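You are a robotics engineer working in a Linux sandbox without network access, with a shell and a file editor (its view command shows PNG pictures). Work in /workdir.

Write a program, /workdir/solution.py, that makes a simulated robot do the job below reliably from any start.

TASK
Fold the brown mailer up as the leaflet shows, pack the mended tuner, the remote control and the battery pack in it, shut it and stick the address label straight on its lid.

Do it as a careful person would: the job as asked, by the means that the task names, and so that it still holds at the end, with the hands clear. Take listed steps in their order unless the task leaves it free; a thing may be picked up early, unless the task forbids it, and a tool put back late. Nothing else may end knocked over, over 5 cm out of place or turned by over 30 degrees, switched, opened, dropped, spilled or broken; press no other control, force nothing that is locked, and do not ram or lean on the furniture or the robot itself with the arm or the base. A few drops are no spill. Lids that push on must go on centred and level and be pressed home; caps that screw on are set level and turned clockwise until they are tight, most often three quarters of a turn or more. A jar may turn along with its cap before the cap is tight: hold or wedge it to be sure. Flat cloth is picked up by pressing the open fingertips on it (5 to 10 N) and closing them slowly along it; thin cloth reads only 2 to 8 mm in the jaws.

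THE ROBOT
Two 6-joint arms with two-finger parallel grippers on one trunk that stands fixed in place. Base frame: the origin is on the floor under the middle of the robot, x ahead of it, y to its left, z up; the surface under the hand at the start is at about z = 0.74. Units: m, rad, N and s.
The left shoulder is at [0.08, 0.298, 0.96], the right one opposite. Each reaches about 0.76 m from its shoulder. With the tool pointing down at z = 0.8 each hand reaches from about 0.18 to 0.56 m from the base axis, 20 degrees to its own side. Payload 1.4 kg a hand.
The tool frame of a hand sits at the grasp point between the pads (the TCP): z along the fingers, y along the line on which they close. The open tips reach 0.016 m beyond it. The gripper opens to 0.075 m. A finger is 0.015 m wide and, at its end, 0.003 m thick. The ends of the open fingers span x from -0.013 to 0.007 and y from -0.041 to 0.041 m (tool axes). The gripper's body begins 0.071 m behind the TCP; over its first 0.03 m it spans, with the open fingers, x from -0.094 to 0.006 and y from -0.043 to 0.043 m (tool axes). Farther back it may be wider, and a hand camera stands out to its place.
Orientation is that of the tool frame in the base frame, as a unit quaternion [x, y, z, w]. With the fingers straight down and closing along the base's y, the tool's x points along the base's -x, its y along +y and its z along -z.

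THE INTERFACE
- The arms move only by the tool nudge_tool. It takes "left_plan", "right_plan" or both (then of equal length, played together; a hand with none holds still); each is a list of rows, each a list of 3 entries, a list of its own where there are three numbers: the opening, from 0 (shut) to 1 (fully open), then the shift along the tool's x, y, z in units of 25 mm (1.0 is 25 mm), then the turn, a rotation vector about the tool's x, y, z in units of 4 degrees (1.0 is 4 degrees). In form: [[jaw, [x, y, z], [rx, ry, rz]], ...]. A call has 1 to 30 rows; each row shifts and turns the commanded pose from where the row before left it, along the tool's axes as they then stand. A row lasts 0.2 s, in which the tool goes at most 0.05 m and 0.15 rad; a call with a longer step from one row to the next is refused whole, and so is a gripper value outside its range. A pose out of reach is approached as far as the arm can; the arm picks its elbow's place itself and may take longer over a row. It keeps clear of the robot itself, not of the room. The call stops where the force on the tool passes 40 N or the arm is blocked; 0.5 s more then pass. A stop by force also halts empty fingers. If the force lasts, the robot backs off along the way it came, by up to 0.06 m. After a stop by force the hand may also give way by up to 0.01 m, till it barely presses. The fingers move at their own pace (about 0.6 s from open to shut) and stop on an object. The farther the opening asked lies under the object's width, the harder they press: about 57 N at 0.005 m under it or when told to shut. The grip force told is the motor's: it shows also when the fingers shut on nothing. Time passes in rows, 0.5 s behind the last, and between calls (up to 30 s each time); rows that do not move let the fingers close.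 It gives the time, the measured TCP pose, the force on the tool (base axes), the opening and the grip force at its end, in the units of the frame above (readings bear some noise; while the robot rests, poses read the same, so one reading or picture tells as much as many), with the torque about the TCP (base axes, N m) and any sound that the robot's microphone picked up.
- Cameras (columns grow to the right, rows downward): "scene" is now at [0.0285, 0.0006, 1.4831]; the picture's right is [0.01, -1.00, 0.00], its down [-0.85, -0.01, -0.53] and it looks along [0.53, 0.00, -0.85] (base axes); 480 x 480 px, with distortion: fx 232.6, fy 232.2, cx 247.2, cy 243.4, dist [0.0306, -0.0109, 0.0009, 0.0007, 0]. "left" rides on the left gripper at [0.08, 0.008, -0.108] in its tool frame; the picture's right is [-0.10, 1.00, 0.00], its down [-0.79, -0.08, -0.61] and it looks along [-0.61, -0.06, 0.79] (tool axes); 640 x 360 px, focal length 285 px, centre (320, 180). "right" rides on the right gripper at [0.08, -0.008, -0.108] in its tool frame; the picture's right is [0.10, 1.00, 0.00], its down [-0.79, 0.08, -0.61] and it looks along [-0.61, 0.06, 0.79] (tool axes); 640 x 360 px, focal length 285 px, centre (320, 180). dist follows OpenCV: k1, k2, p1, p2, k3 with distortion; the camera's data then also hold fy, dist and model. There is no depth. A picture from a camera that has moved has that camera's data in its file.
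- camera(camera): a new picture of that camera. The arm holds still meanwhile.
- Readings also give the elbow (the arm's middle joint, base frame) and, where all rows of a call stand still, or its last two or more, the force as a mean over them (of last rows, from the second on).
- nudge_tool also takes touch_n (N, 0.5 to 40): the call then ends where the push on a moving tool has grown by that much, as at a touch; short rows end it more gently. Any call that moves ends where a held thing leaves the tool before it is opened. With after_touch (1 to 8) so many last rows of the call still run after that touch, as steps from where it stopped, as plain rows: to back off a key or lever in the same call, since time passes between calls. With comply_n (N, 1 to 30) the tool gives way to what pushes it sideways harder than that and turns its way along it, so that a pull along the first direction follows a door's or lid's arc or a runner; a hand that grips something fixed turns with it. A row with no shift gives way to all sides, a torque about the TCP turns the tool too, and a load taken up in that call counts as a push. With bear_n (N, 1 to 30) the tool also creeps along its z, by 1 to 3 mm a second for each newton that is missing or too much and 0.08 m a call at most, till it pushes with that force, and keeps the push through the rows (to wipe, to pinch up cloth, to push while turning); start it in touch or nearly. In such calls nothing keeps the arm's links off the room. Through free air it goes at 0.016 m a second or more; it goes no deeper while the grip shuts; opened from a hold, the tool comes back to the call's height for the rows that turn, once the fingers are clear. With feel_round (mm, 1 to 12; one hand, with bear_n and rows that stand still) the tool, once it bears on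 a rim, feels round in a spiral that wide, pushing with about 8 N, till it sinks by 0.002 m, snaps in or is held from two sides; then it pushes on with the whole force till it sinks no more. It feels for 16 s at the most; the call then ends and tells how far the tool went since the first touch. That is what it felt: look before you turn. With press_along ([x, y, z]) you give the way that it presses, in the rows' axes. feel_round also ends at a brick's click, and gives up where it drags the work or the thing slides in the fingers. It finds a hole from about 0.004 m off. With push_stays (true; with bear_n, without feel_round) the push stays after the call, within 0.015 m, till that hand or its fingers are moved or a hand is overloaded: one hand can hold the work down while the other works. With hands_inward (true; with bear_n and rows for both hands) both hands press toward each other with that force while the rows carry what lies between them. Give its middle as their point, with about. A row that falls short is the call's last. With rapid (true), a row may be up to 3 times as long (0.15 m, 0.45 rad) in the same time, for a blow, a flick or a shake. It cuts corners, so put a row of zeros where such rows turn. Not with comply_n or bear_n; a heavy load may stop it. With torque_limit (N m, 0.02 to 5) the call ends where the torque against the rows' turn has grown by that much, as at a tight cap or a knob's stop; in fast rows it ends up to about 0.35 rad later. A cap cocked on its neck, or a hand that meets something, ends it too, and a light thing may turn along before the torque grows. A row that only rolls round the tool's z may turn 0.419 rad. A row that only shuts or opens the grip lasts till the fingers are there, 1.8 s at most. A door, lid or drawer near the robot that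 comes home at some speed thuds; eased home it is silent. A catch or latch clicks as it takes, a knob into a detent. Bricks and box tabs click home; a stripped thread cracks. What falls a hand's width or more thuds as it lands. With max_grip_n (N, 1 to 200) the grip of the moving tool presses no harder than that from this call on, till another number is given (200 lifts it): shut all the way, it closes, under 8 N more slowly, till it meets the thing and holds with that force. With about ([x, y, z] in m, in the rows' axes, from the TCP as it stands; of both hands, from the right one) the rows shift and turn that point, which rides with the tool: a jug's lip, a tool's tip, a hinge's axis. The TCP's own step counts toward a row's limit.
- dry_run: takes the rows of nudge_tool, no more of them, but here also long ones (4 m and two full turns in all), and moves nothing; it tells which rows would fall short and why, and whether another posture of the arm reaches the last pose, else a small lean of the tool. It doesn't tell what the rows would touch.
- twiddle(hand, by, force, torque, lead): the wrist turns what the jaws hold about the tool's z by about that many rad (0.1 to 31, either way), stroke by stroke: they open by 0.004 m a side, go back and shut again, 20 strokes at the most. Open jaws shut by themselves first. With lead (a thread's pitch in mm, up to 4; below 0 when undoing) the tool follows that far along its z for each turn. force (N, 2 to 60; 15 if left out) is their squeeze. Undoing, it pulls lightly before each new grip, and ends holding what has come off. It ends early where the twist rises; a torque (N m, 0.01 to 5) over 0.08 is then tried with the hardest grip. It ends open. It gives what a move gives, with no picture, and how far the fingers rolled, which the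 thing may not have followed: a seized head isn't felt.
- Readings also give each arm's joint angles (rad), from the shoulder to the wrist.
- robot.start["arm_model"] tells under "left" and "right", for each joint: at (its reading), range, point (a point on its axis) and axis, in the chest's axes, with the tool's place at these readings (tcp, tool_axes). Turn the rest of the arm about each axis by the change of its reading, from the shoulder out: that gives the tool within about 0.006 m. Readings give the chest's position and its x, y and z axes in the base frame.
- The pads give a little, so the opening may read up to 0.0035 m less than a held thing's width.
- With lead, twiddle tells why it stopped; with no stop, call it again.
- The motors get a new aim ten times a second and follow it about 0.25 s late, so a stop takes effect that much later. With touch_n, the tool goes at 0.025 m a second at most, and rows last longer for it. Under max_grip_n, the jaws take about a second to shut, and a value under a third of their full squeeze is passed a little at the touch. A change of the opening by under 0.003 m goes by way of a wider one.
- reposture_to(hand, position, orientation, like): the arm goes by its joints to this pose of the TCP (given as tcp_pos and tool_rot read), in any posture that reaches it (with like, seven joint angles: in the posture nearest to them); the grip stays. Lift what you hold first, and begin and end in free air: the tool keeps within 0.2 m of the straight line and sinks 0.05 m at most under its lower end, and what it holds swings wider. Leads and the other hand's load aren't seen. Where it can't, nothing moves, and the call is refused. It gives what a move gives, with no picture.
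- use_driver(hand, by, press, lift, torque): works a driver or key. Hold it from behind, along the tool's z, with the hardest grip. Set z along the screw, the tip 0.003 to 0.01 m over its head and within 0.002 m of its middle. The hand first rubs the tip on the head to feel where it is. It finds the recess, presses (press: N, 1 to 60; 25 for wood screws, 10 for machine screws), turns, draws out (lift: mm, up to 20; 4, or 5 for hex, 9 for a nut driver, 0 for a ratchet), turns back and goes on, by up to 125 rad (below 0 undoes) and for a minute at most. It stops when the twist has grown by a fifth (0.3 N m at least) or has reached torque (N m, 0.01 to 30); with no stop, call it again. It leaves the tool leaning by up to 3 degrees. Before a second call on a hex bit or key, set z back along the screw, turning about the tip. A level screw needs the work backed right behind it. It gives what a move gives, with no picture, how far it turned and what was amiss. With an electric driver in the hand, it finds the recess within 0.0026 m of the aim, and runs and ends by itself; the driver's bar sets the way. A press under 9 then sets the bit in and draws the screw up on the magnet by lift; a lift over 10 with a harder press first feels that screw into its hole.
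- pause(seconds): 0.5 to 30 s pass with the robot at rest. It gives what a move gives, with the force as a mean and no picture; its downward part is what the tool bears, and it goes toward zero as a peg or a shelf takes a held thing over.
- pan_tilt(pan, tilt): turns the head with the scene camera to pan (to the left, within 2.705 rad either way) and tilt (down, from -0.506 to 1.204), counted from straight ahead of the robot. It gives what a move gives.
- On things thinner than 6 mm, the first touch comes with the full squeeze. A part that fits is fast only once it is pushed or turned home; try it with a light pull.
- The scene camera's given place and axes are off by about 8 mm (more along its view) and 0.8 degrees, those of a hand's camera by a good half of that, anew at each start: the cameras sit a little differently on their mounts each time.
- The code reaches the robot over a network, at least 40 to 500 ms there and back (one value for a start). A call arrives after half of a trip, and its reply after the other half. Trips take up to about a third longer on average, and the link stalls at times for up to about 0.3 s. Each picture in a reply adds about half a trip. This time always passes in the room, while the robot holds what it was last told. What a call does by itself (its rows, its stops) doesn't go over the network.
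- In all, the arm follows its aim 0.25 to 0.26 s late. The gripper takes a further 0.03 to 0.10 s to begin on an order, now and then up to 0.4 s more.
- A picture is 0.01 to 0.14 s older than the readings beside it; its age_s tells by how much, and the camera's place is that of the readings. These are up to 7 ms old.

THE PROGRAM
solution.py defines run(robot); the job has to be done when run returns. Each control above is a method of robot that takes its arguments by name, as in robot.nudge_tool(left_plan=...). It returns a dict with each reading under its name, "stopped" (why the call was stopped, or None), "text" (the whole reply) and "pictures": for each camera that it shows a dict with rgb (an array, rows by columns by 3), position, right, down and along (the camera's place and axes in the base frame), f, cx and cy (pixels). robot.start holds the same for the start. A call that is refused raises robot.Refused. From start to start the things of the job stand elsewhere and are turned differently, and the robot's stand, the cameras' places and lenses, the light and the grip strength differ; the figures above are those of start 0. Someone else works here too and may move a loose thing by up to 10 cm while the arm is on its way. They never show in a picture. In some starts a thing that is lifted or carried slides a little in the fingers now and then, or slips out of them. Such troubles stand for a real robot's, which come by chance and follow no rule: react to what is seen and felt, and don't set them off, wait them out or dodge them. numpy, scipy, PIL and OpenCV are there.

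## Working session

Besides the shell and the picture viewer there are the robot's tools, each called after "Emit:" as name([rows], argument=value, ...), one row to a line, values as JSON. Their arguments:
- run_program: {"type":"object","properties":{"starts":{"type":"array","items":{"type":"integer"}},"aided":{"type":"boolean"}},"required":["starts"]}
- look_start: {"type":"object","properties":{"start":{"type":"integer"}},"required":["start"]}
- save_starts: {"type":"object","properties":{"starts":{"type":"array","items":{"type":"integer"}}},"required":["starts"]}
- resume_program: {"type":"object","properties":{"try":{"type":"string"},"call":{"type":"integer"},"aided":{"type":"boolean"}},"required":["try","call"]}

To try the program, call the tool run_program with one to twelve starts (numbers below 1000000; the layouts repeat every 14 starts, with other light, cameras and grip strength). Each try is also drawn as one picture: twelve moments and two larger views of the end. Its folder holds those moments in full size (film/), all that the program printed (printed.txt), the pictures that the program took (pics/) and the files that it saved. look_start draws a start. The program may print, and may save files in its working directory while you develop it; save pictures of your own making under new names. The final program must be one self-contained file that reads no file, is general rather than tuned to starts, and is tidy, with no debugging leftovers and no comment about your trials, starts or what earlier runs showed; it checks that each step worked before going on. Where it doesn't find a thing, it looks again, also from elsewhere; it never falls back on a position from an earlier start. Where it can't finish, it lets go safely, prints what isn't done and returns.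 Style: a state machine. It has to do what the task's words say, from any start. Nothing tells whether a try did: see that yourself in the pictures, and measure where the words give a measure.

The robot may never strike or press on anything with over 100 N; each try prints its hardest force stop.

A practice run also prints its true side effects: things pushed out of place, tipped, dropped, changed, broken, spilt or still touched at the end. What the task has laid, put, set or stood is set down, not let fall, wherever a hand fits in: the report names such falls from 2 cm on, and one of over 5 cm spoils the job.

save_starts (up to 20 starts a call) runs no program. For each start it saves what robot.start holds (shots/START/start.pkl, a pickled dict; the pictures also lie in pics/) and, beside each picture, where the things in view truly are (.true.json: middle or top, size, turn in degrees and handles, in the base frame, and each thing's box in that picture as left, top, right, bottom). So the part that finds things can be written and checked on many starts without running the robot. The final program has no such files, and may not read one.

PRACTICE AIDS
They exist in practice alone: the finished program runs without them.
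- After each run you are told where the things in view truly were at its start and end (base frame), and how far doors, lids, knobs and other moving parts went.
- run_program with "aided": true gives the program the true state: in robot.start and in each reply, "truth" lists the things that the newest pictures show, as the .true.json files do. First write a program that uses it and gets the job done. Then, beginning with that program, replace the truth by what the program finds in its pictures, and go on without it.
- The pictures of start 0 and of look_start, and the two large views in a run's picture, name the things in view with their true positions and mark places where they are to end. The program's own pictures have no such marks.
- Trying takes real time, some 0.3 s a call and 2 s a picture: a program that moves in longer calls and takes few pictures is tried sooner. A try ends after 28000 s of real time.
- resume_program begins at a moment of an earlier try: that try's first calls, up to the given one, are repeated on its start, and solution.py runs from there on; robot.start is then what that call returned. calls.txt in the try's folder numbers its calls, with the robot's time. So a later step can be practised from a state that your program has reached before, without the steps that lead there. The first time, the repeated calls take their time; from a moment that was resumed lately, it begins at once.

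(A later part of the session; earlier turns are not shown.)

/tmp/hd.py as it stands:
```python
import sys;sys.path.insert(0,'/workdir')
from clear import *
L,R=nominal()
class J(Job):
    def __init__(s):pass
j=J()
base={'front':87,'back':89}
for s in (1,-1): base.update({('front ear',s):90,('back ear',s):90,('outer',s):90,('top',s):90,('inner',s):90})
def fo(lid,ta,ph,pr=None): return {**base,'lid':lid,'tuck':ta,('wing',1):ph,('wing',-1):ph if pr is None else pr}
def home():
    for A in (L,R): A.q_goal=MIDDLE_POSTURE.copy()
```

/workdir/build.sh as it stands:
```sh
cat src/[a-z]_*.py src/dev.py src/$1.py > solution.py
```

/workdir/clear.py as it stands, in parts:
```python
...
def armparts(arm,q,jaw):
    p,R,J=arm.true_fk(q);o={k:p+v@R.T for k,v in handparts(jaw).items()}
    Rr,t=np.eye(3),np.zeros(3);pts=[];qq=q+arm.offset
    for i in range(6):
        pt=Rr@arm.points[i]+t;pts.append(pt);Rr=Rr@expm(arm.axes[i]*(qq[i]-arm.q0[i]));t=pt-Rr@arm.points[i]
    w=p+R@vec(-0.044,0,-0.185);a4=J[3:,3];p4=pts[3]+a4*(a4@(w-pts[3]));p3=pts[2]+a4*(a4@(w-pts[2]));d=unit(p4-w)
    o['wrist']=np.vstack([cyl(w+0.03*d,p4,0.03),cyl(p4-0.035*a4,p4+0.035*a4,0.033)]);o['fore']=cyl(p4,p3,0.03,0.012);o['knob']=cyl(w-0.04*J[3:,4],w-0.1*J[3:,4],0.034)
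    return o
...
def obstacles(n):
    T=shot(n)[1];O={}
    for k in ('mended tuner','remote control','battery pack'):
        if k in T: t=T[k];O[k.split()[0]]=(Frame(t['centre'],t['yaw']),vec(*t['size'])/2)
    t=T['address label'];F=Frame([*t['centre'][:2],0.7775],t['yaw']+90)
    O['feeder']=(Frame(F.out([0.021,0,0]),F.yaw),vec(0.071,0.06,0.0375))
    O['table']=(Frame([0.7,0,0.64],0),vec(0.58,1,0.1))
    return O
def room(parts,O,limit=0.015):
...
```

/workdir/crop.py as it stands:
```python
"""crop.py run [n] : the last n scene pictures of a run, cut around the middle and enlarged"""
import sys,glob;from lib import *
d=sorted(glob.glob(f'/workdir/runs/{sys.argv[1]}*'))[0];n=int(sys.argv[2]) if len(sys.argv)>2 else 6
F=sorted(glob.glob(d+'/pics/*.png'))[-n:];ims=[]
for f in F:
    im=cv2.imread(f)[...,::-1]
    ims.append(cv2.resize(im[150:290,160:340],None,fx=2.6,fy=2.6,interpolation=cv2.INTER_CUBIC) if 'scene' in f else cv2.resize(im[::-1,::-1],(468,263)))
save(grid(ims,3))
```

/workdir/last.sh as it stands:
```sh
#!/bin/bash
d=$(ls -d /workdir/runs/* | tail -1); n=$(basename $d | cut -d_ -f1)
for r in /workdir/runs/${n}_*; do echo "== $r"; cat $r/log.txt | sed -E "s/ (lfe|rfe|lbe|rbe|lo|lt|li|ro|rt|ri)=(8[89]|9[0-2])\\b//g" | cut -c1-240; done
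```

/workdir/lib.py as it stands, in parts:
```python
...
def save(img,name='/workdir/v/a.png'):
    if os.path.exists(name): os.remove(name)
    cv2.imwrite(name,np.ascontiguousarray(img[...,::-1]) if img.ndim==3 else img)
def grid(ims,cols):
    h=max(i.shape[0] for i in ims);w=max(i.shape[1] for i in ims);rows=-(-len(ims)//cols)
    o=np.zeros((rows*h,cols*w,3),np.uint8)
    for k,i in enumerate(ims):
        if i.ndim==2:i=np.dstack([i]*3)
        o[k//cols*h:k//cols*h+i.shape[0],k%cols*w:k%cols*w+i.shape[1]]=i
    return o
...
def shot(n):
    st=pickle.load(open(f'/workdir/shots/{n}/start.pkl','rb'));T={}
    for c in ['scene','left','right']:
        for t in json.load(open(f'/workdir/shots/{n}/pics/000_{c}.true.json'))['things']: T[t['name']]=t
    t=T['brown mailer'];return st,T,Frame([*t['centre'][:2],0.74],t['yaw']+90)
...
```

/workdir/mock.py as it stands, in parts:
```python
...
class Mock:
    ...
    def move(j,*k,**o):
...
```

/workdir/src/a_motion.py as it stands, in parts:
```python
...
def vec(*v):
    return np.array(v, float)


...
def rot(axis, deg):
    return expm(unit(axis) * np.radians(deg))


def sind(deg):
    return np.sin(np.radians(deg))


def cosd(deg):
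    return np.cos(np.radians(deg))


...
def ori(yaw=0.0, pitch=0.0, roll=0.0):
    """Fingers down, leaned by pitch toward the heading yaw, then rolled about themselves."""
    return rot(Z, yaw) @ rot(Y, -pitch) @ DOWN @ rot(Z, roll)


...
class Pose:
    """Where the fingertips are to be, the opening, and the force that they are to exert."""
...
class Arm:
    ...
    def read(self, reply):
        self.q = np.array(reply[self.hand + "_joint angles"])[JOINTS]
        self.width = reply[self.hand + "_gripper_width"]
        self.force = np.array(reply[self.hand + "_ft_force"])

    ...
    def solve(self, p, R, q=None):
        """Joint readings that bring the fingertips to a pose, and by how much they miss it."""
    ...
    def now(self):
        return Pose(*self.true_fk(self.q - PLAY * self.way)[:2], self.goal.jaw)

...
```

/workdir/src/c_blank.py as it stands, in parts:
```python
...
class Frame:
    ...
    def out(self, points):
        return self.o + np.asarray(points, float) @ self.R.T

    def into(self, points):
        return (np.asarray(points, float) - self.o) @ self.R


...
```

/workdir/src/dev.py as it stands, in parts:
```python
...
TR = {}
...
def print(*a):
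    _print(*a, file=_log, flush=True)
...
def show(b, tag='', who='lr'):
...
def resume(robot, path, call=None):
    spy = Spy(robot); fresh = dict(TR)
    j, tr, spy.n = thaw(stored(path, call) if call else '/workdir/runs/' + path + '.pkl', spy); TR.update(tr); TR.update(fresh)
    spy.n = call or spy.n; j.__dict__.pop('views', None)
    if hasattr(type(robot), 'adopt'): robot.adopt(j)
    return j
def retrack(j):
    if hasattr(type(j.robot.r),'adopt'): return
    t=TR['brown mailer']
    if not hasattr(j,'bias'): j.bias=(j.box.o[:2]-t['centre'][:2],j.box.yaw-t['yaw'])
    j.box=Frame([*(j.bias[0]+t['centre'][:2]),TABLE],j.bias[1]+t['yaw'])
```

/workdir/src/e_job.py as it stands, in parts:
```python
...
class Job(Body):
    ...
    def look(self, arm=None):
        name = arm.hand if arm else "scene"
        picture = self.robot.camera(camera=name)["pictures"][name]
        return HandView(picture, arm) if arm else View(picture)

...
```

Emit:
resume_program(try="067_start12", call=328, aided=true)

```text
start 12: the program ran to its end; ended at 706 s after 9 calls; force stops 0; side effects: none; picture: runs/068_start12/film.png
truly, at the start (base frame, m): brown mailer middle [0.362, -0.005, 0.741], turned -93.0 degrees; mended tuner middle [0.496, 0.295, 0.749], turned -1.0 degrees; brown mailer inside top [0.366, -0.006, 0.743], turned -93.0 degrees; remote control middle [0.332, 0.303, 0.748], turned -89.0 degrees; battery pack middle [0.663, 0.245, 0.748], turned -66.0 degrees; address label middle [0.358, -0.433, 0.815], turned -68.0 degrees; brown mailer left inner wall middle [0.374, 0.213, 0.741], turned to 0.0 degrees (shut 90.0, open 0.0); brown mailer left wall top middle [0.372, 0.174, 0.741], turned to 0.0 degrees (shut 90.0, open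 0.0); brown mailer right outer wall middle [0.354, -0.145, 0.741], turned to 0.0 degrees (shut 90.0, open 0.0); brown mailer right front ear middle [0.256, -0.129, 0.741], turned to -0.0 degrees (shut 90.0, open 0.0); brown mailer left outer wall middle [0.37, 0.134, 0.741], turned to 0.0 degrees (shut 90.0, open 0.0); brown mailer right wall top middle [0.352, -0.185, 0.741], turned to 0.0 degrees (shut 90.0, open 0.0); brown mailer front wall middle [0.262, 0.0, 0.741], turned to 0.0 degrees (shut 90.0, open 0.0); brown mailer left front ear middle [0.27, 0.129, 0.741], turned to -0.0 degrees (shut 90.0, open 0.0); brown mailer right inner wall middle [0.35, -0.224, 0.741], turned to 0.0 degrees (shut 90.0, open 0.0); brown mailer right back ear middle [0.454, -0.14, 0.741], turned to 0.0 degrees (shut 90.0, open 0.0)
truly, at the end (base frame, m): address label middle [0.358, -0.433, 0.815], turned -68.0 degrees; label feeder middle [0.388, -0.421, 0.777], turned -68.0 degrees; folded grey t-shirt middle [0.458, 0.511, 0.769], turned -89.0 degrees; folded grey t-shirt middle [0.475, 0.516, 0.749], turned -91.0 degrees; green t-shirt middle [0.629, -0.455, 0.762], its own corners (two of the hem, then the upper outer ends) [[0.696, -0.396, 0.746], [0.612, -0.477, 0.742], [0.584, -0.29, 0.741], [0.75, -0.364, 0.741]], the middle of its top edge [0.65, -0.323, 0.748], 22% lying open; brown mailer left wall top middle [0.414, 0.099, 0.815], turned to 82.0 degrees (shut 90.0, open 0.0); brown mailer left outer wall middle [0.414, 0.103, 0.778], turned to 89.7 degrees (shut 90.0, open 0.0); brown mailer left lid wing middle [0.41, 0.092, 0.793], turned to 89.1 degrees (shut 90.0, open 0.0); brown mailer left inner wall middle [0.413, 0.096, 0.779], turned to 97.3 degrees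 (shut 90.0, open 0.0); brown mailer right outer wall middle [0.381, -0.102, 0.778], turned to 89.6 degrees (shut 90.0, open 0.0); brown mailer right wall top middle [0.381, -0.098, 0.815], turned to 88.4 degrees (shut 90.0, open 0.0); brown mailer right front ear middle [0.343, -0.092, 0.779], turned to 89.7 degrees (shut 90.0, open 0.0); brown mailer right inner wall middle [0.382, -0.095, 0.779], turned to 91.0 degrees (shut 90.0, open 0.0); brown mailer right lid wing middle [0.381, -0.084, 0.794], turned to 103.1 degrees (shut 90.0, open 0.0); brown mailer tuck flap middle [0.336, 0.011, 0.793], turned to 94.1 degrees (shut 90.0, open 0.0)
truly, parts that move: brown mailer left inner wall turns from 90 (shut) to 0 (open) degrees: 0 at the start, 0 to 97.3 on the way, 97.3 at the end; brown mailer left wall top turns from 90 (shut) to 0 (open) degrees: 0 at the start, 0 to 82 on the way, 82 at the end; brown mailer right outer wall turns from 90 (shut) to 0 (open) degrees: 0 at the start, 0 to 89.6 on the way, 89.6 at the end; brown mailer right front ear turns from 90 (shut) to 0 (open) degrees: -0 at the start, -0 to 89.7 on the way, 89.7 at the end; brown mailer left outer wall turns from 90 (shut) to 0 (open) degrees: 0 at the start, 0 to 89.7 on the way, 89.7 at the end; brown mailer right wall top turns from 90 (shut) to 0 (open) degrees: 0 at the start, 0 to 88.4 on the way, 88.4 at the end; brown mailer front wall turns from 90 (shut) to 0 (open) degrees: 0 at the start, 0 to 84.3 on the way, 84.3 at the end; brown mailer left front ear turns from 90 (shut) to 0 (open) degrees: -0 at the start, -0 to 89.5 on the way, 89.5 at the end
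```

```bash
cd /workdir; bash last.sh; python3 -c "
from lib import *
import glob
F=sorted(glob.glob('runs/068*/pics/*right.png'))[-3:]
ims=[cv2.imread(f)[::-1,::-1,::-1] for f in F]
s=cv2.imread(sorted(glob.glob('runs/068*/pics/*scene.png'))[-1])[170:290,190:403,::-1]
save(grid(ims+[cv2.resize(s,(640,360),interpolation=cv2.INTER_CUBIC)],2))"
```

```text
== /workdir/runs/068_start12
   !! miss right 0.0064 [-0.2833 -0.1351  2.0292  1.0491  1.3308 -0.4213]
{'name': 'address label', 'centre': [0.358, -0.433, 0.815], 'size': [0.1, 0.1, 0.0], 'yaw': -68.0, 'tilt': 0, 'foot_top_z': [0.814, 0.816]} {'name': 'label feeder', 'centre': [0.388, -0.421, 0.777], 'size': [0.12, 0.118, 0.075], 'yaw': -68.
   !! miss right 0.0307 [-0.8702  0.5631  1.7456  1.1267  0.8741 -1.9595]
```

View /workdir/v/a.png

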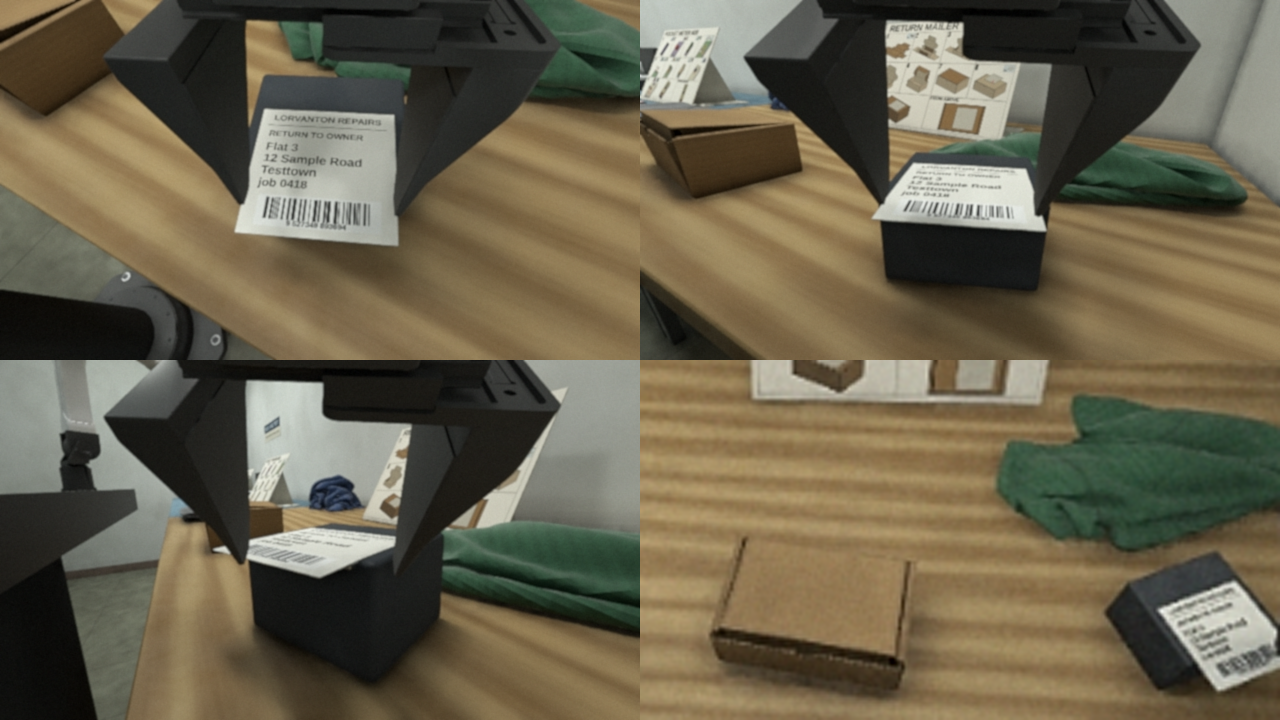

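```bash
cd /workdir; cat > /tmp/c1.py <<'E'
exec(open('/tmp/hd.py').read())
print(np.degrees(R.limits).round().T)
def slab(parts):
    o=[]
    for k,p in parts.items():
        d=np.abs(p-vec(0,0,0.85))-vec(0.15,0.38,0.04);d=(np.linalg.norm(np.maximum(d,0),axis=1)+np.minimum(d.max(1),0)).min()
        e=np.hypot(np.maximum(np.hypot(p[:,0]-0.07,p[:,1]+0.3)-0.06,0),np.maximum(p[:,2]-1.0,0)).min()
        o.append((min(d,e),k))
    return min(o)
for n in (13,10,1,9,8,7,12,0):
    st,T,B=shot(n);t=T['address label'];F=Frame(t['centre'],t['yaw']+90);print('layout',n)
    O={'feeder':(Frame(F.out([0.032,0,-0.0375]),F.yaw),vec(0.06,0.06,0.0375)),'table':obstacles(n)['table']}
    for be in (15,30,45,60,75):
        s=f'  be {be}:'
        for fl in (1,-1):
            s+=f'  [{fl}]'
            for ga in range(-75,76,15):
                Rt=F.R@rot(Y,be)@ori(ga,90,90*fl);p=F.out([-0.028-0.008*cosd(be),0,0.008*sind(be)])
                best=min((R.solve(p,Rt,np.array(q0,float)) for q0 in ([0,.2,2,.9,1.57,1.5*fl],[-1,.4,2,1.2,1.57,0],[1,.4,2,1.2,1.57,0])),key=lambda a:a[1])
                if best[1]>0.003: continue
                P=armparts(R,best[0],0.02);d=slab(P)
                if d[0]<0.01 or room({k:v for k,v in P.items() if k[0]!='f'},O,0.01): continue
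                s+=f' {ga}({d[0]*1000:.0f})'
        print(s)
E
python3 /tmp/c1.py
```

```text
[[-142.  -82.   24.  -82.    8. -112.]
 [ 167.  112.  169.   82.  172.  112.]]
layout 13
  be 15:  [1]  [-1]
  be 30:  [1]  [-1]
  be 45:  [1]  [-1]
  be 60:  [1]  [-1] -60(35) -45(10)
  be 75:  [1]  [-1] -60(51) -45(43) -30(33) -15(24) 0(15)
layout 10
  be 15:  [1]  [-1]
  be 30:  [1]  [-1]
  be 45:  [1] 45(11) 60(13)  [-1] -60(22)
  be 60:  [1] -30(17) 0(16) 15(25) 30(26) 45(36) 60(43)  [-1] -60(59) -45(39) -30(37) -15(35)
  be 75:  [1] -30(49) -15(45) 0(45) 15(45) 30(46) 45(51) 60(58)  [-1] -60(79) -45(72) -30(64) -15(58) 0(53) 15(48) 30(46)
layout 1
  be 15:  [1] -45(20)  [-1]
  be 30:  [1]  [-1] -45(18)
  be 45:  [1]  [-1] -45(49) -30(33) -15(19)
  be 60:  [1] 60(25)  [-1] -60(103) -45(88) -30(73) -15(46) 0(35) 15(20)
  be 75:  [1] 15(33) 30(33) 45(29) 60(38)  [-1] -45(122) -30(100) -15(80) 0(65) 15(44) 30(37) 45(36) 60(45)
layout 9
  be 15:  [1]  [-1]
  be 30:  [1]  [-1]
  be 45:  [1]  [-1] -45(36) -30(27) -15(17)
  be 60:  [1]  [-1] -45(78) -30(67) -15(53) 0(37) 15(26) 30(13)
  be 75:  [1] 30(20) 45(23) 60(20)  [-1] -45(105) -30(96) -15(86) 0(68) 15(53) 30(41) 45(21) 60(14) 75(22)
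layout 8
  be 15:  [1] 15(25) 30(64)  [-1]
  be 30:  [1] 15(25) 30(64) 45(104)  [-1]
  be 45:  [1] 15(30) 30(68) 45(108)  [-1]
  be 60:  [1] -30(15) -15(18) 0(25) 15(50) 30(84) 45(113)  [-1]
  be 75:  [1] -75(19) -45(19) -30(44) -15(45) 0(54) 15(74) 30(102) 45(114)  [-1] -60(31) -45(17) -30(17)
layout 7
  be 15:  [1] 30(20)  [-1]
  be 30:  [1] 30(22) 45(62)  [-1]
  be 45:  [1] 0(12) 15(14) 30(36) 45(71) 60(105)  [-1] -60(11)
  be 60:  [1] -60(19) -30(13) -15(39) 0(46) 15(50) 30(65) 45(91) 60(114)  [-1] -60(46) -45(39) -30(15) -15(12)
  be 75:  [1] -60(52) -45(52) -30(53) -15(58) 0(73) 15(85) 30(99) 45(115) 60(115)  [-1] -60(64) -45(56) -30(53) -15(52) 0(53)
layout 12
  be 15:  [1] -15(13) 0(25) 15(59)  [-1]
  be 30:  [1] -30(30) -15(20) 0(25) 15(59) 30(98)  [-1]
  be 45:  [1] -30(33) -15(35) 0(39) 15(66) 30(102)  [-1]
  be 60:  [1] -45(16) -30(61) -15(61) 0(73) 15(91) 30(121)  [-1]
  be 75:  [1] -75(25) -60(25) -45(56) -30(82) -15(92) 0(104) 15(123) 30(149)  [-1]
layout 0
  be 15:  [1] 30(22) 45(30)  [-1] -60(48) -45(24)
  be 30:  [1] 15(30) 30(43) 45(44) 60(64)  [-1] -60(60) -45(46) -30(27)
  be 45:  [1] -30(20) -15(15) 0(31) 15(67) 30(82) 45(81) 60(90)  [-1] -60(89) -45(83) -30(76) -15(37) 0(15) 15(17)
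  be 60:  [1] -45(99) -30(79) -15(73) 0(85) 15(108) 30(126) 45(128) 60(129)  [-1] -60(132) -45(127) -30(110) -15(86) 0(74) 15(78) 30(98)
  be 75:  [1] -45(140) -30(130) -15(127) 0(133) 15(145) 30(148) 45(153) 60(160)  [-1] -60(161) -45(155) -30(142) -15(131) 0(127) 15(131) 30(142)
```

```bash
cd /workdir
cat > src/exp46.py <<'E'
def run(robot):
    j=resume(robot,'068_start12',333)
    L,R=j.left,j.right;retrack(j)
    t=TR['address label'];F=Frame(t['centre'],t['yaw']+90);F=Frame(F.out([-0.028,0,0])+[*j.bias[0],0],F.yaw)
    Rt=F.R@rot(Y,65)@ori(0,90,90);f=-np.sign(Rt[:,1]@F.R[:,0])
    def P(x,z,jaw): return Pose(F.out([x,0,z])-f*jaw/2*Rt[:,1],Rt,jaw)
    def see(tag): j.look(R);show(j,tag,'r');print('   ',F.into(R.now.p+f*R.width/2*R.now.R[:,1]),R.width,TR['address label'])
    j.move({R:P(-0.036,0.06,0.04)},{R:P(-0.036,0.02,0.04)},speed=0.15);j.move({R:P(-0.036,-0.004,0.04)},speed=0.05);see('down')
    j.move({R:P(-0.014,-0.003,0.04)},speed=0.03);see('under')
    j.move({R:P(-0.009,0.004,0.04)},{R:P(-0.005,0.01,0.04)},speed=0.03);see('up')
    j.move(*[{R:P(-0.005,0.01,w)} for w in (0.02,0.0)],speed=0.02,rest=3);see('shut')
    for s in (0.02,0.05,0.08,0.12):
        j.move({R:P(-0.005+0.2*s,0.01+s,0)},speed=0.03);see(f'peel{s}')
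    j.look()
E
bash build.sh exp46; python3 mock.py 12; sed -n 326,340p runs/068*/calls.txt | cut -c1-80
python3 - <<'E'
s=open('/workdir/crop.py').read()
s=s.replace("cv2.resize(im[150:290,160:340],None,fx=2.6,fy=2.6,interpolation=cv2.INTER_CUBIC)","cv2.resize(im[140:300,130:415],(468,263),interpolation=cv2.INTER_CUBIC)")
open('/workdir/crop.py','w').write(s)
E
```

```text
time 22 calls 9
#336 7s down <- room 13 f+ feeder r 4/4
#338 9s under <- room -4 f- feeder r 4/5
#340 11s up <- room -1 f- feeder r 1/5
#342 13s shut <- room 9 f- feeder r 1/9
#344 15s peel0.02 <- room 14 f- feeder r 1/5
326 689.3 s nudge_tool
327 689.4 s camera
328 689.6 s camera
329 695.8 s nudge_tool
330 697.6 s nudge_tool
331 697.8 s camera
332 700.1 s nudge_tool
333 700.2 s camera
334 702.7 s nudge_tool
335 702.8 s camera
336 705.7 s nudge_tool
337 705.8 s camera
```

Emit:
resume_program(try="068_start12", call=333, aided=true)

```text
start 12: the program ran to its end; ended at 722 s after 18 calls; force stops 0; side effects: parcel label feed tipped; parcel label is still touched; picture: runs/069_start12/film.png
truly, at the start (base frame, m): brown mailer middle [0.362, -0.005, 0.741], turned -93.0 degrees; mended tuner middle [0.496, 0.295, 0.749], turned -1.0 degrees; brown mailer inside top [0.366, -0.006, 0.743], turned -93.0 degrees; remote control middle [0.332, 0.303, 0.748], turned -89.0 degrees; battery pack middle [0.663, 0.245, 0.748], turned -66.0 degrees; address label middle [0.358, -0.433, 0.815], turned -68.0 degrees; brown mailer left inner wall middle [0.374, 0.213, 0.741], turned to 0.0 degrees (shut 90.0, open 0.0); brown mailer left wall top middle [0.372, 0.174, 0.741], turned to 0.0 degrees (shut 90.0, open 0.0); brown mailer right outer wall middle [0.354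, -0.145, 0.741], turned to 0.0 degrees (shut 90.0, open 0.0); brown mailer right front ear middle [0.256, -0.129, 0.741], turned to -0.0 degrees (shut 90.0, open 0.0); brown mailer left outer wall middle [0.37, 0.134, 0.741], turned to 0.0 degrees (shut 90.0, open 0.0); brown mailer right wall top middle [0.352, -0.185, 0.741], turned to 0.0 degrees (shut 90.0, open 0.0); brown mailer front wall middle [0.262, 0.0, 0.741], turned to 0.0 degrees (shut 90.0, open 0.0); brown mailer left front ear middle [0.27, 0.129, 0.741], turned to -0.0 degrees (shut 90.0, open 0.0); brown mailer right inner wall middle [0.35, -0.224, 0.741], turned to 0.0 degrees (shut 90.0, open 0.0); brown mailer right back ear middle [0.454, -0.14, 0.741], turned to 0.0 degrees (shut 90.0, open 0.0)
truly, at the end (base frame, m): address label middle [0.335, -0.44, 0.863], turned -67.0 degrees; label feeder middle [0.324, -0.443, 0.812], turned -67.0 degrees; folded grey t-shirt middle [0.458, 0.511, 0.769], turned -89.0 degrees; folded grey t-shirt middle [0.475, 0.516, 0.749], turned -91.0 degrees; green t-shirt middle [0.629, -0.455, 0.762], its own corners (two of the hem, then the upper outer ends) [[0.696, -0.396, 0.746], [0.612, -0.477, 0.742], [0.584, -0.29, 0.741], [0.75, -0.364, 0.741]], the middle of its top edge [0.65, -0.323, 0.748], 22% lying open; brown mailer right wall top middle [0.381, -0.098, 0.815], turned to 88.4 degrees (shut 90.0, open 0.0); brown mailer right front ear middle [0.343, -0.092, 0.779], turned to 89.7 degrees (shut 90.0, open 0.0); brown mailer right inner wall middle [0.382, -0.095, 0.779], turned to 91.0 degrees (shut 90.0, open 0.0); brown mailer left wall top middle [0.414, 0.099, 0.815], turned to 82.0 degrees (shut 90.0, open 0.0); brown mailer left inner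 wall middle [0.413, 0.096, 0.779], turned to 97.3 degrees (shut 90.0, open 0.0); brown mailer tuck flap middle [0.336, 0.011, 0.793], turned to 94.1 degrees (shut 90.0, open 0.0)
truly, parts that move: brown mailer left inner wall turns from 90 (shut) to 0 (open) degrees: 0 at the start, 0 to 97.3 on the way, 97.3 at the end; brown mailer left wall top turns from 90 (shut) to 0 (open) degrees: 0 at the start, 0 to 82 on the way, 82 at the end; brown mailer right outer wall turns from 90 (shut) to 0 (open) degrees: 0 at the start, 0 to 89.6 on the way, 89.6 at the end; brown mailer right front ear turns from 90 (shut) to 0 (open) degrees: -0 at the start, -0 to 89.7 on the way, 89.7 at the end; brown mailer left outer wall turns from 90 (shut) to 0 (open) degrees: 0 at the start, 0 to 0 on the way, 0 at the end; brown mailer right wall top turns from 90 (shut) to 0 (open) degrees: 0 at the start, 0 to 88.4 on the way, 88.4 at the end; brown mailer front wall turns from 90 (shut) to 0 (open) degrees: 0 at the start, 0 to 84.3 on the way, 84.3 at the end; brown mailer left front ear turns from 90 (shut) to 0 (open) degrees: -0 at the start, -0 to -0 on the way, -0 at the end
```

```bash
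cd /workdir; bash last.sh; python3 crop.py 069 9
```

```text
== /workdir/runs/069_start12
#336 707s down: box(397,1,741) y-9 t0 T=94 lt=82 li=97 | r(-8,-457,75)e(-3,1,-4)r(0,1,-0)F(-1,1,2)
    [-0.0377  0.0028 -0.0082] 0.0403 {'name': 'address label', 'centre': [0.358, -0.433, 0.815], 'size': [0.1, 0.1, 0.0], 'yaw': -68.0, 'tilt': 0, 'foot_top_z': [0.814, 0.816]}
#338 709s under: box(397,1,741) y-9 t0 T=94 lt=82 li=97 | r(9,-450,76)e(-4,-3,-4)r(-0,1,-0)F(-5,1,0)
    [-0.0189 -0.0001 -0.007 ] 0.0403 {'name': 'address label', 'centre': [0.358, -0.433, 0.815], 'size': [0.1, 0.1, 0.0], 'yaw': -68.0, 'tilt': 0, 'foot_top_z': [0.814, 0.816]}
#340 711s up: box(397,1,741) y-9 t0 Lid=84 T=94 lt=82 li=97 | r(15,-444,91)e(-5,-2,-3)r(-0,1,-0)F(0,-1,-1)
    [-0.0108  0.0015  0.0076] 0.0403 {'name': 'address label', 'centre': [0.358, -0.433, 0.825], 'size': [0.1, 0.1, 0.0], 'yaw': -68.0, 'tilt': 0, 'foot_top_z': [0.814, 0.835]}
#342 713s shut: box(397,1,741) y-9 t0 T=94 lt=82 li=97 | r(11,-448,89)e(6,4,4)r(1,-1,0)F(0,2,6)
    [0.0019 0.0004 0.0143] 0.0002 {'name': 'address label', 'centre': [0.358, -0.433, 0.83], 'size': [0.1, 0.1, 0.0], 'yaw': -68.0, 'tilt': 0, 'foot_top_z': [0.814, 0.845]}
#344 715s peel0.02: box(397,1,741) y-9 t0 Lid=84 T=94 lt=82 li=97 | r(11,-448,92)e(2,1,-13)r(-0,0,-0)F(5,2,-14)
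    [ 0.0017 -0.0002  0.0166] 0.0002 {'name': 'address label', 'centre': [0.357, -0.433, 0.83], 'size': [0.1, 0.1, 0.0], 'yaw': -68.0, 'tilt': 0, 'foot_top_z': [0.814, 0.846]}
#346 717s peel0.05: box(397,1,741) y-9 t0 T=94 lt=82 li=97 | r(7,-449,105)e(-7,-3,-30)r(-2,3,0)F(3,1,-18)
    [-0.0021  0.0013  0.03  ] 0.0002 {'name': 'address label', 'centre': [0.351, -0.435, 0.839], 'size': [0.1, 0.1, 0.0], 'yaw': -68.0, 'tilt': 7, 'foot_top_z': [0.819, 0.859]}
#348 720s peel0.08: box(397,1,741) y-9 t0 T=94 lt=82 li=97 | r(10,-449,128)e(-9,-6,-37)r(-2,5,1)F(2,1,-20)
    [ 0.0001 -0.0001  0.0533] 0.0002 {'name': 'address label', 'centre': [0.352, -0.436, 0.854], 'size': [0.1, 0.1, 0.0], 'yaw': -66.0, 'tilt': 22, 'foot_top_z': [0.825, 0.882]}
#350 722s peel0.12: box(397,1,741) y-9 t0 T=94 lt=82 li=97 | r(2,-450,153)e(-24,-11,-52)r(-3,10,1)F(0,-1,-24)
    [-0.0072  0.0029  0.0781] 0.0002 {'name': 'address label', 'centre': [0.335, -0.44, 0.862], 'size': [0.1, 0.1, 0.0], 'yaw': -67.0, 'tilt': 55, 'foot_top_z': [0.818, 0.907]}
```

View /workdir/v/a.png

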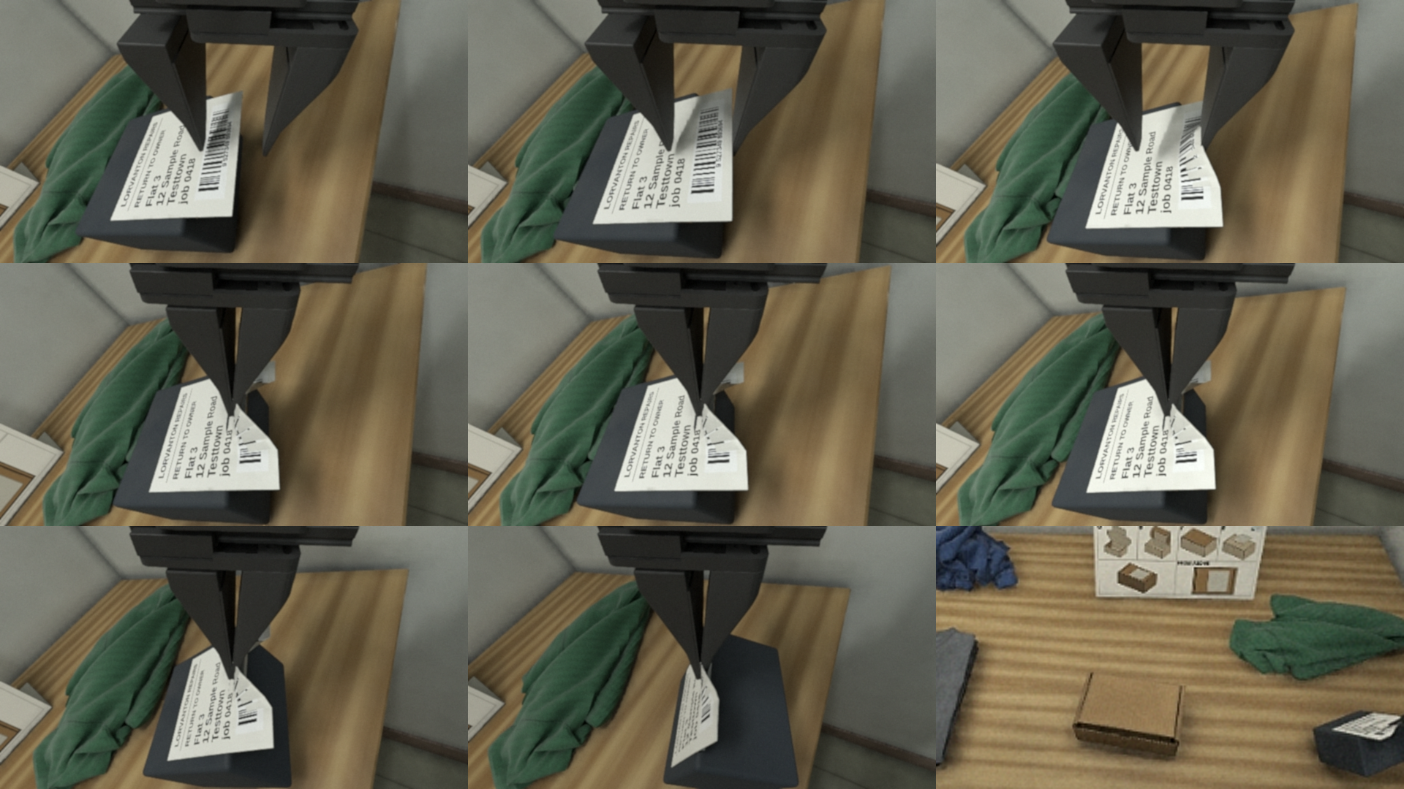

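```bash
cd /workdir; cat > src/exp47.py <<'E'
def run(robot):
    j=resume(robot,'069_start12',342)
    L,R=j.left,j.right;retrack(j)
    F=Frame([0.358,-0.433,0.815],22);F=Frame(F.out([-0.028,0,0])+[*j.bias[0],0],F.yaw)
    def P(x,z,be,pull=0): return Pose(F.out([x,0,z]),F.R@rot(Y,be)@ori(0,90,90),0,-pull*F.R[:,0])
    def see(tag): j.look(R);print(j.robot.n,tag,F.into(R.now.p),F.R.T@R.force,R.width,[(TR[k]['centre'],TR[k]['tilt']) for k in ('address label','label feeder')])
    for x,z,be in ((-0.008,0.008,55),(-0.02,0.004,50),(-0.035,0.004,50),(-0.05,0.004,55),(-0.065,0.004,60),(-0.08,0.004,65),(-0.095,0.004,70),(-0.11,0.006,75)):
        j.move({R:P(x,z,be)},speed=0.03);see(f'peel{x}')
    j.look()
E
bash build.sh exp47; python3 mock.py 12
```

```text
time 14 calls 8
344 peel-0.008 [-0.0072  0.000 <- room 6 f- feeder r 4/5
346 peel-0.02 [-0.0192  0.0005 <- rbody:16; room 3 f- feeder r 4/4
348 peel-0.035 [-0.0342  0.000 <- rbody:12; room 6 f+ feeder r 1/4
350 peel-0.05 [-0.0488  0.0006 <- rbody:17
```

Emit:
resume_program(try="069_start12", call=342, aided=true)

```text
start 12: the program ran to its end; ended at 727 s after 17 calls; force stops 0; side effects: parcel label is still touched; picture: runs/070_start12/film.png
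truly, at the start (base frame, m): brown mailer middle [0.362, -0.005, 0.741], turned -93.0 degrees; mended tuner middle [0.496, 0.295, 0.749], turned -1.0 degrees; brown mailer inside top [0.366, -0.006, 0.743], turned -93.0 degrees; remote control middle [0.332, 0.303, 0.748], turned -89.0 degrees; battery pack middle [0.663, 0.245, 0.748], turned -66.0 degrees; address label middle [0.358, -0.433, 0.815], turned -68.0 degrees; brown mailer left inner wall middle [0.374, 0.213, 0.741], turned to 0.0 degrees (shut 90.0, open 0.0); brown mailer left wall top middle [0.372, 0.174, 0.741], turned to 0.0 degrees (shut 90.0, open 0.0); brown mailer right outer wall middle [0.354, -0.145, 0.741], turned to 0.0 degrees (shut 90.0, open 0.0); brown mailer right front ear middle [0.256, -0.129, 0.741], turned to -0.0 degrees (shut 90.0, open 0.0); brown mailer left outer wall middle [0.37, 0.134, 0.741], turned to 0.0 degrees (shut 90.0, open 0.0); brown mailer right wall top middle [0.352, -0.185, 0.741], turned to 0.0 degrees (shut 90.0, open 0.0); brown mailer front wall middle [0.262, 0.0, 0.741], turned to 0.0 degrees (shut 90.0, open 0.0); brown mailer left front ear middle [0.27, 0.129, 0.741], turned to -0.0 degrees (shut 90.0, open 0.0); brown mailer right inner wall middle [0.35, -0.224, 0.741], turned to 0.0 degrees (shut 90.0, open 0.0); brown mailer right back ear middle [0.454, -0.14, 0.741], turned to 0.0 degrees (shut 90.0, open 0.0)
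truly, at the end (base frame, m): brown mailer middle [0.397, 0.001, 0.741], turned -99.0 degrees; mended tuner middle [0.426, 0.024, 0.752], turned -101.0 degrees; address label middle [0.292, -0.46, 0.83], turned -69.0 degrees; label feeder middle [0.323, -0.448, 0.777], turned -69.0 degrees; folded grey t-shirt middle [0.458, 0.511, 0.769], turned -89.0 degrees; folded grey t-shirt middle [0.475, 0.516, 0.749], turned -91.0 degrees; green t-shirt middle [0.629, -0.455, 0.762], its own corners (two of the hem, then the upper outer ends) [[0.696, -0.396, 0.746], [0.612, -0.477, 0.742], [0.584, -0.29, 0.741], [0.75, -0.364, 0.741]], the middle of its top edge [0.65, -0.323, 0.748], 22% lying open; brown mailer left front ear middle [0.375, 0.106, 0.779], turned to 89.5 degrees (shut 90.0, open 0.0); brown mailer left wall top middle [0.414, 0.099, 0.815], turned to 82.0 degrees (shut 90.0, open 0.0); brown mailer right wall top middle [0.381, -0.098, 0.815], turned to 88.4 degrees (shut 90.0, open 0.0); brown mailer left outer wall middle [0.414, 0.103, 0.778], turned to 89.7 degrees (shut 90.0, open 0.0); brown mailer left lid wing middle [0.41, 0.092, 0.793], turned to 89.1 degrees (shut 90.0, open 0.0); brown mailer right inner wall middle [0.382, -0.095, 0.779], turned to 91.0 degrees (shut 90.0, open 0.0); brown mailer left inner wall middle [0.413, 0.096, 0.779], turned to 97.3 degrees (shut 90.0, open 0.0); white button middle [0.387, 0.739, 0.755], turned -90.0 degrees; black socket collar middle [0.44, 0.755, 0.753], turned -90.0 degrees
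truly, parts that move: brown mailer left inner wall turns from 90 (shut) to 0 (open) degrees: 0 at the start, 0 to 97.3 on the way, 97.3 at the end; brown mailer left wall top turns from 90 (shut) to 0 (open) degrees: 0 at the start, 0 to 82 on the way, 82 at the end; brown mailer right outer wall turns from 90 (shut) to 0 (open) degrees: 0 at the start, 0 to 89.6 on the way, 89.6 at the end; brown mailer right front ear turns from 90 (shut) to 0 (open) degrees: -0 at the start, -0 to 89.7 on the way, 89.7 at the end; brown mailer left outer wall turns from 90 (shut) to 0 (open) degrees: 0 at the start, 0 to 89.7 on the way, 89.7 at the end; brown mailer right wall top turns from 90 (shut) to 0 (open) degrees: 0 at the start, 0 to 88.4 on the way, 88.4 at the end; brown mailer front wall turns from 90 (shut) to 0 (open) degrees: 0 at the start, 0 to 0 on the way, 0 at the end; brown mailer left front ear turns from 90 (shut) to 0 (open) degrees: -0 at the start, -0 to 89.5 on the way, 89.5 at the end
```

```bash
cd /workdir; bash last.sh; python3 crop.py 070 9
```

```text
== /workdir/runs/070_start12
344 peel-0.008 [-0.      0.0005  0.0132] [1.9405 2.6673 4.5   ] 0.0002 [([0.358, -0.433, 0.828], 0), ([0.388, -0.421, 0.777], 0)]
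346 peel-0.02 [-0.0029 -0.0005  0.0114] [ 7.9635 -0.8447  1.7   ] 0.0002 [([0.358, -0.433, 0.827], 0), ([0.388, -0.421, 0.777], 0)]
348 peel-0.035 [-0.0157 -0.0001  0.012 ] [11.778  1.389 -5.9  ] 0.0002 [([0.345, -0.438, 0.827], 0), ([0.376, -0.426, 0.777], 0)]
350 peel-0.05 [-0.0246 -0.0008  0.0129] [13.8496 -0.9579 -5.7   ] 0.0002 [([0.336, -0.442, 0.827], 0), ([0.367, -0.429, 0.777], 0)]
352 peel-0.065 [-0.0365 -0.0002  0.0136] [13.3111 -0.956  -5.9   ] 0.0002 [([0.325, -0.446, 0.828], 0), ([0.355, -0.434, 0.777], 0)]
354 peel-0.08 [-0.0492 -0.0002  0.0143] [10.8471  0.6866 -6.6   ] 0.0002 [([0.312, -0.451, 0.829], 0), ([0.343, -0.439, 0.777], 0)]
356 peel-0.095 [-0.0585  0.0004  0.0145] [12.3127  0.3101 -6.6   ] 0.0002 [([0.303, -0.455, 0.829], 0), ([0.334, -0.443, 0.777], 0)]
358 peel-0.11 [-0.0698 -0.0006  0.0158] [11.6675  1.6494 -5.8   ] 0.0002 [([0.292, -0.46, 0.83], 0), ([0.323, -0.448, 0.777], 0)]
```

View /workdir/v/a.png

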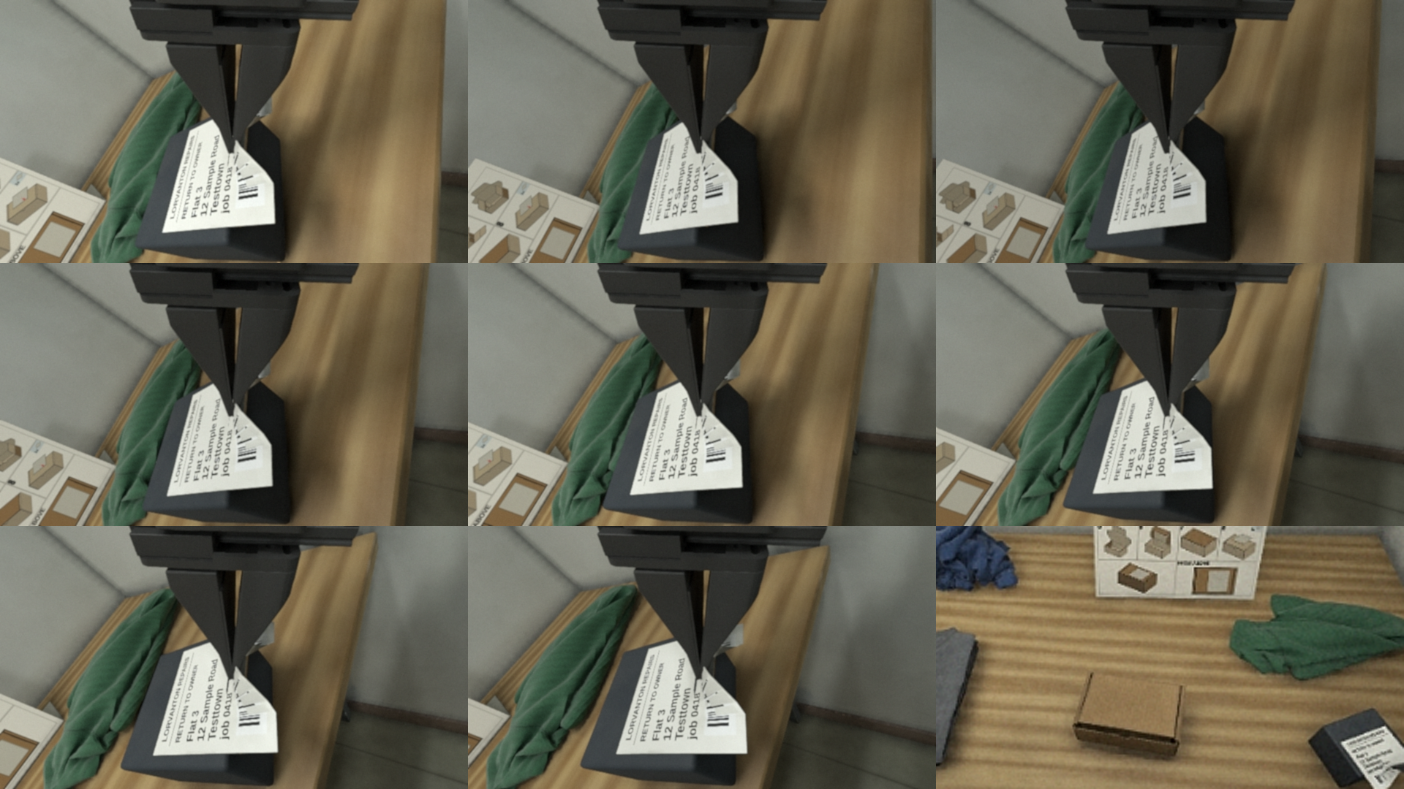

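```bash
cd /workdir; python3 -c "
from lib import *
import glob
F=sorted(glob.glob('runs/069*/pics/*right.png'))[-8:]
ims=[cv2.resize(cv2.imread(F[i])[::-1,::-1,::-1][110:340,180:420],None,fx=2.5,fy=2.5,interpolation=cv2.INTER_CUBIC) for i in (2,3,6,7)]
save(grid(ims,2))"
```

```text
(no output)
```

View /workdir/v/a.png

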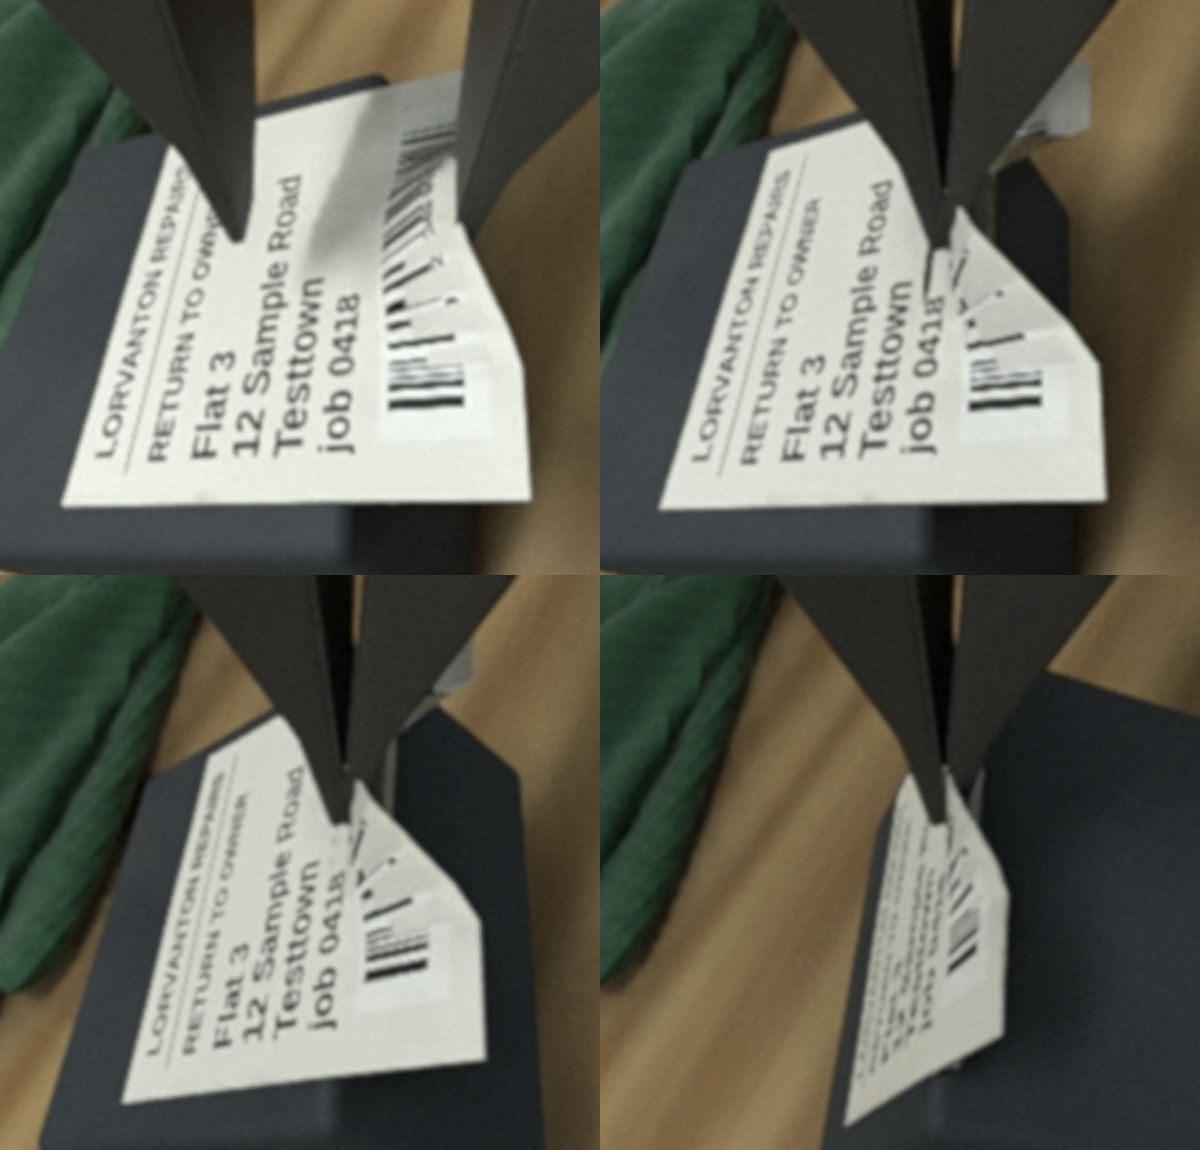

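```bash
cd /workdir
cat > src/exp48.py <<'E'
def run(robot):
    j=resume(robot,'069_start12',338)
    L,R=j.left,j.right;retrack(j)
    F=Frame([0.358,-0.433,0.815],22);F=Frame(F.out([-0.0167,0,0])+[*j.bias[0],0],F.yaw)
    def P(an,be,jaw=0,pull=0,r=0.02):
        Rt=F.R@rot(Y,be)@ori(0,90,90);f=-np.sign(Rt[:,1]@F.R@vec(sind(be),0,cosd(be)));d=vec(-cosd(an),0,sind(an))
        return Pose(F.out((r+0.014)*d)+0.014*Rt[:,2]-f*jaw/2*Rt[:,1],Rt,jaw,pull*F.R@d)
    def see(tag): j.look(R);print(j.robot.n,tag,F.into(R.now.p),(F.R.T@R.force).round(),R.width,[(TR[k]['centre'],TR[k]['tilt']) for k in ('address label','label feeder')])
    j.move(*[{R:P(an,65,0.04)} for an in (15,30,45,60)],speed=0.03);see('up')
    j.move({R:P(65,65)},speed=0.02,rest=3);see('shut')
    for an,be in ((65,65),(90,90),(120,110),(150,130)):
        j.move({R:P(an,be,0,2)},speed=0.03)
        j.move({R:P(an,be,0,7)},speed=0.03,rest=5);see(f'peel{an}')
        if np.linalg.norm(R.now.p-R.goal.p)>0.012: break
E
bash build.sh exp48; python3 mock.py 12
```

```text
time 26 calls 10
340 up [ 0.0063 -0.0006  0.024 <- room -4 f- feeder r 1/8
354 peel150 [ 0.0174 -0.0001   <- miss right 0.0072 [-0.3238  0.9074  1.2702  1.4359  1.925; room 3 f+ feeder r 7/8; miss right 0.0072 [-0.3238  0.9074  1.2702  1.4359  1.925; room 3 f+ feeder r 1/10
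```

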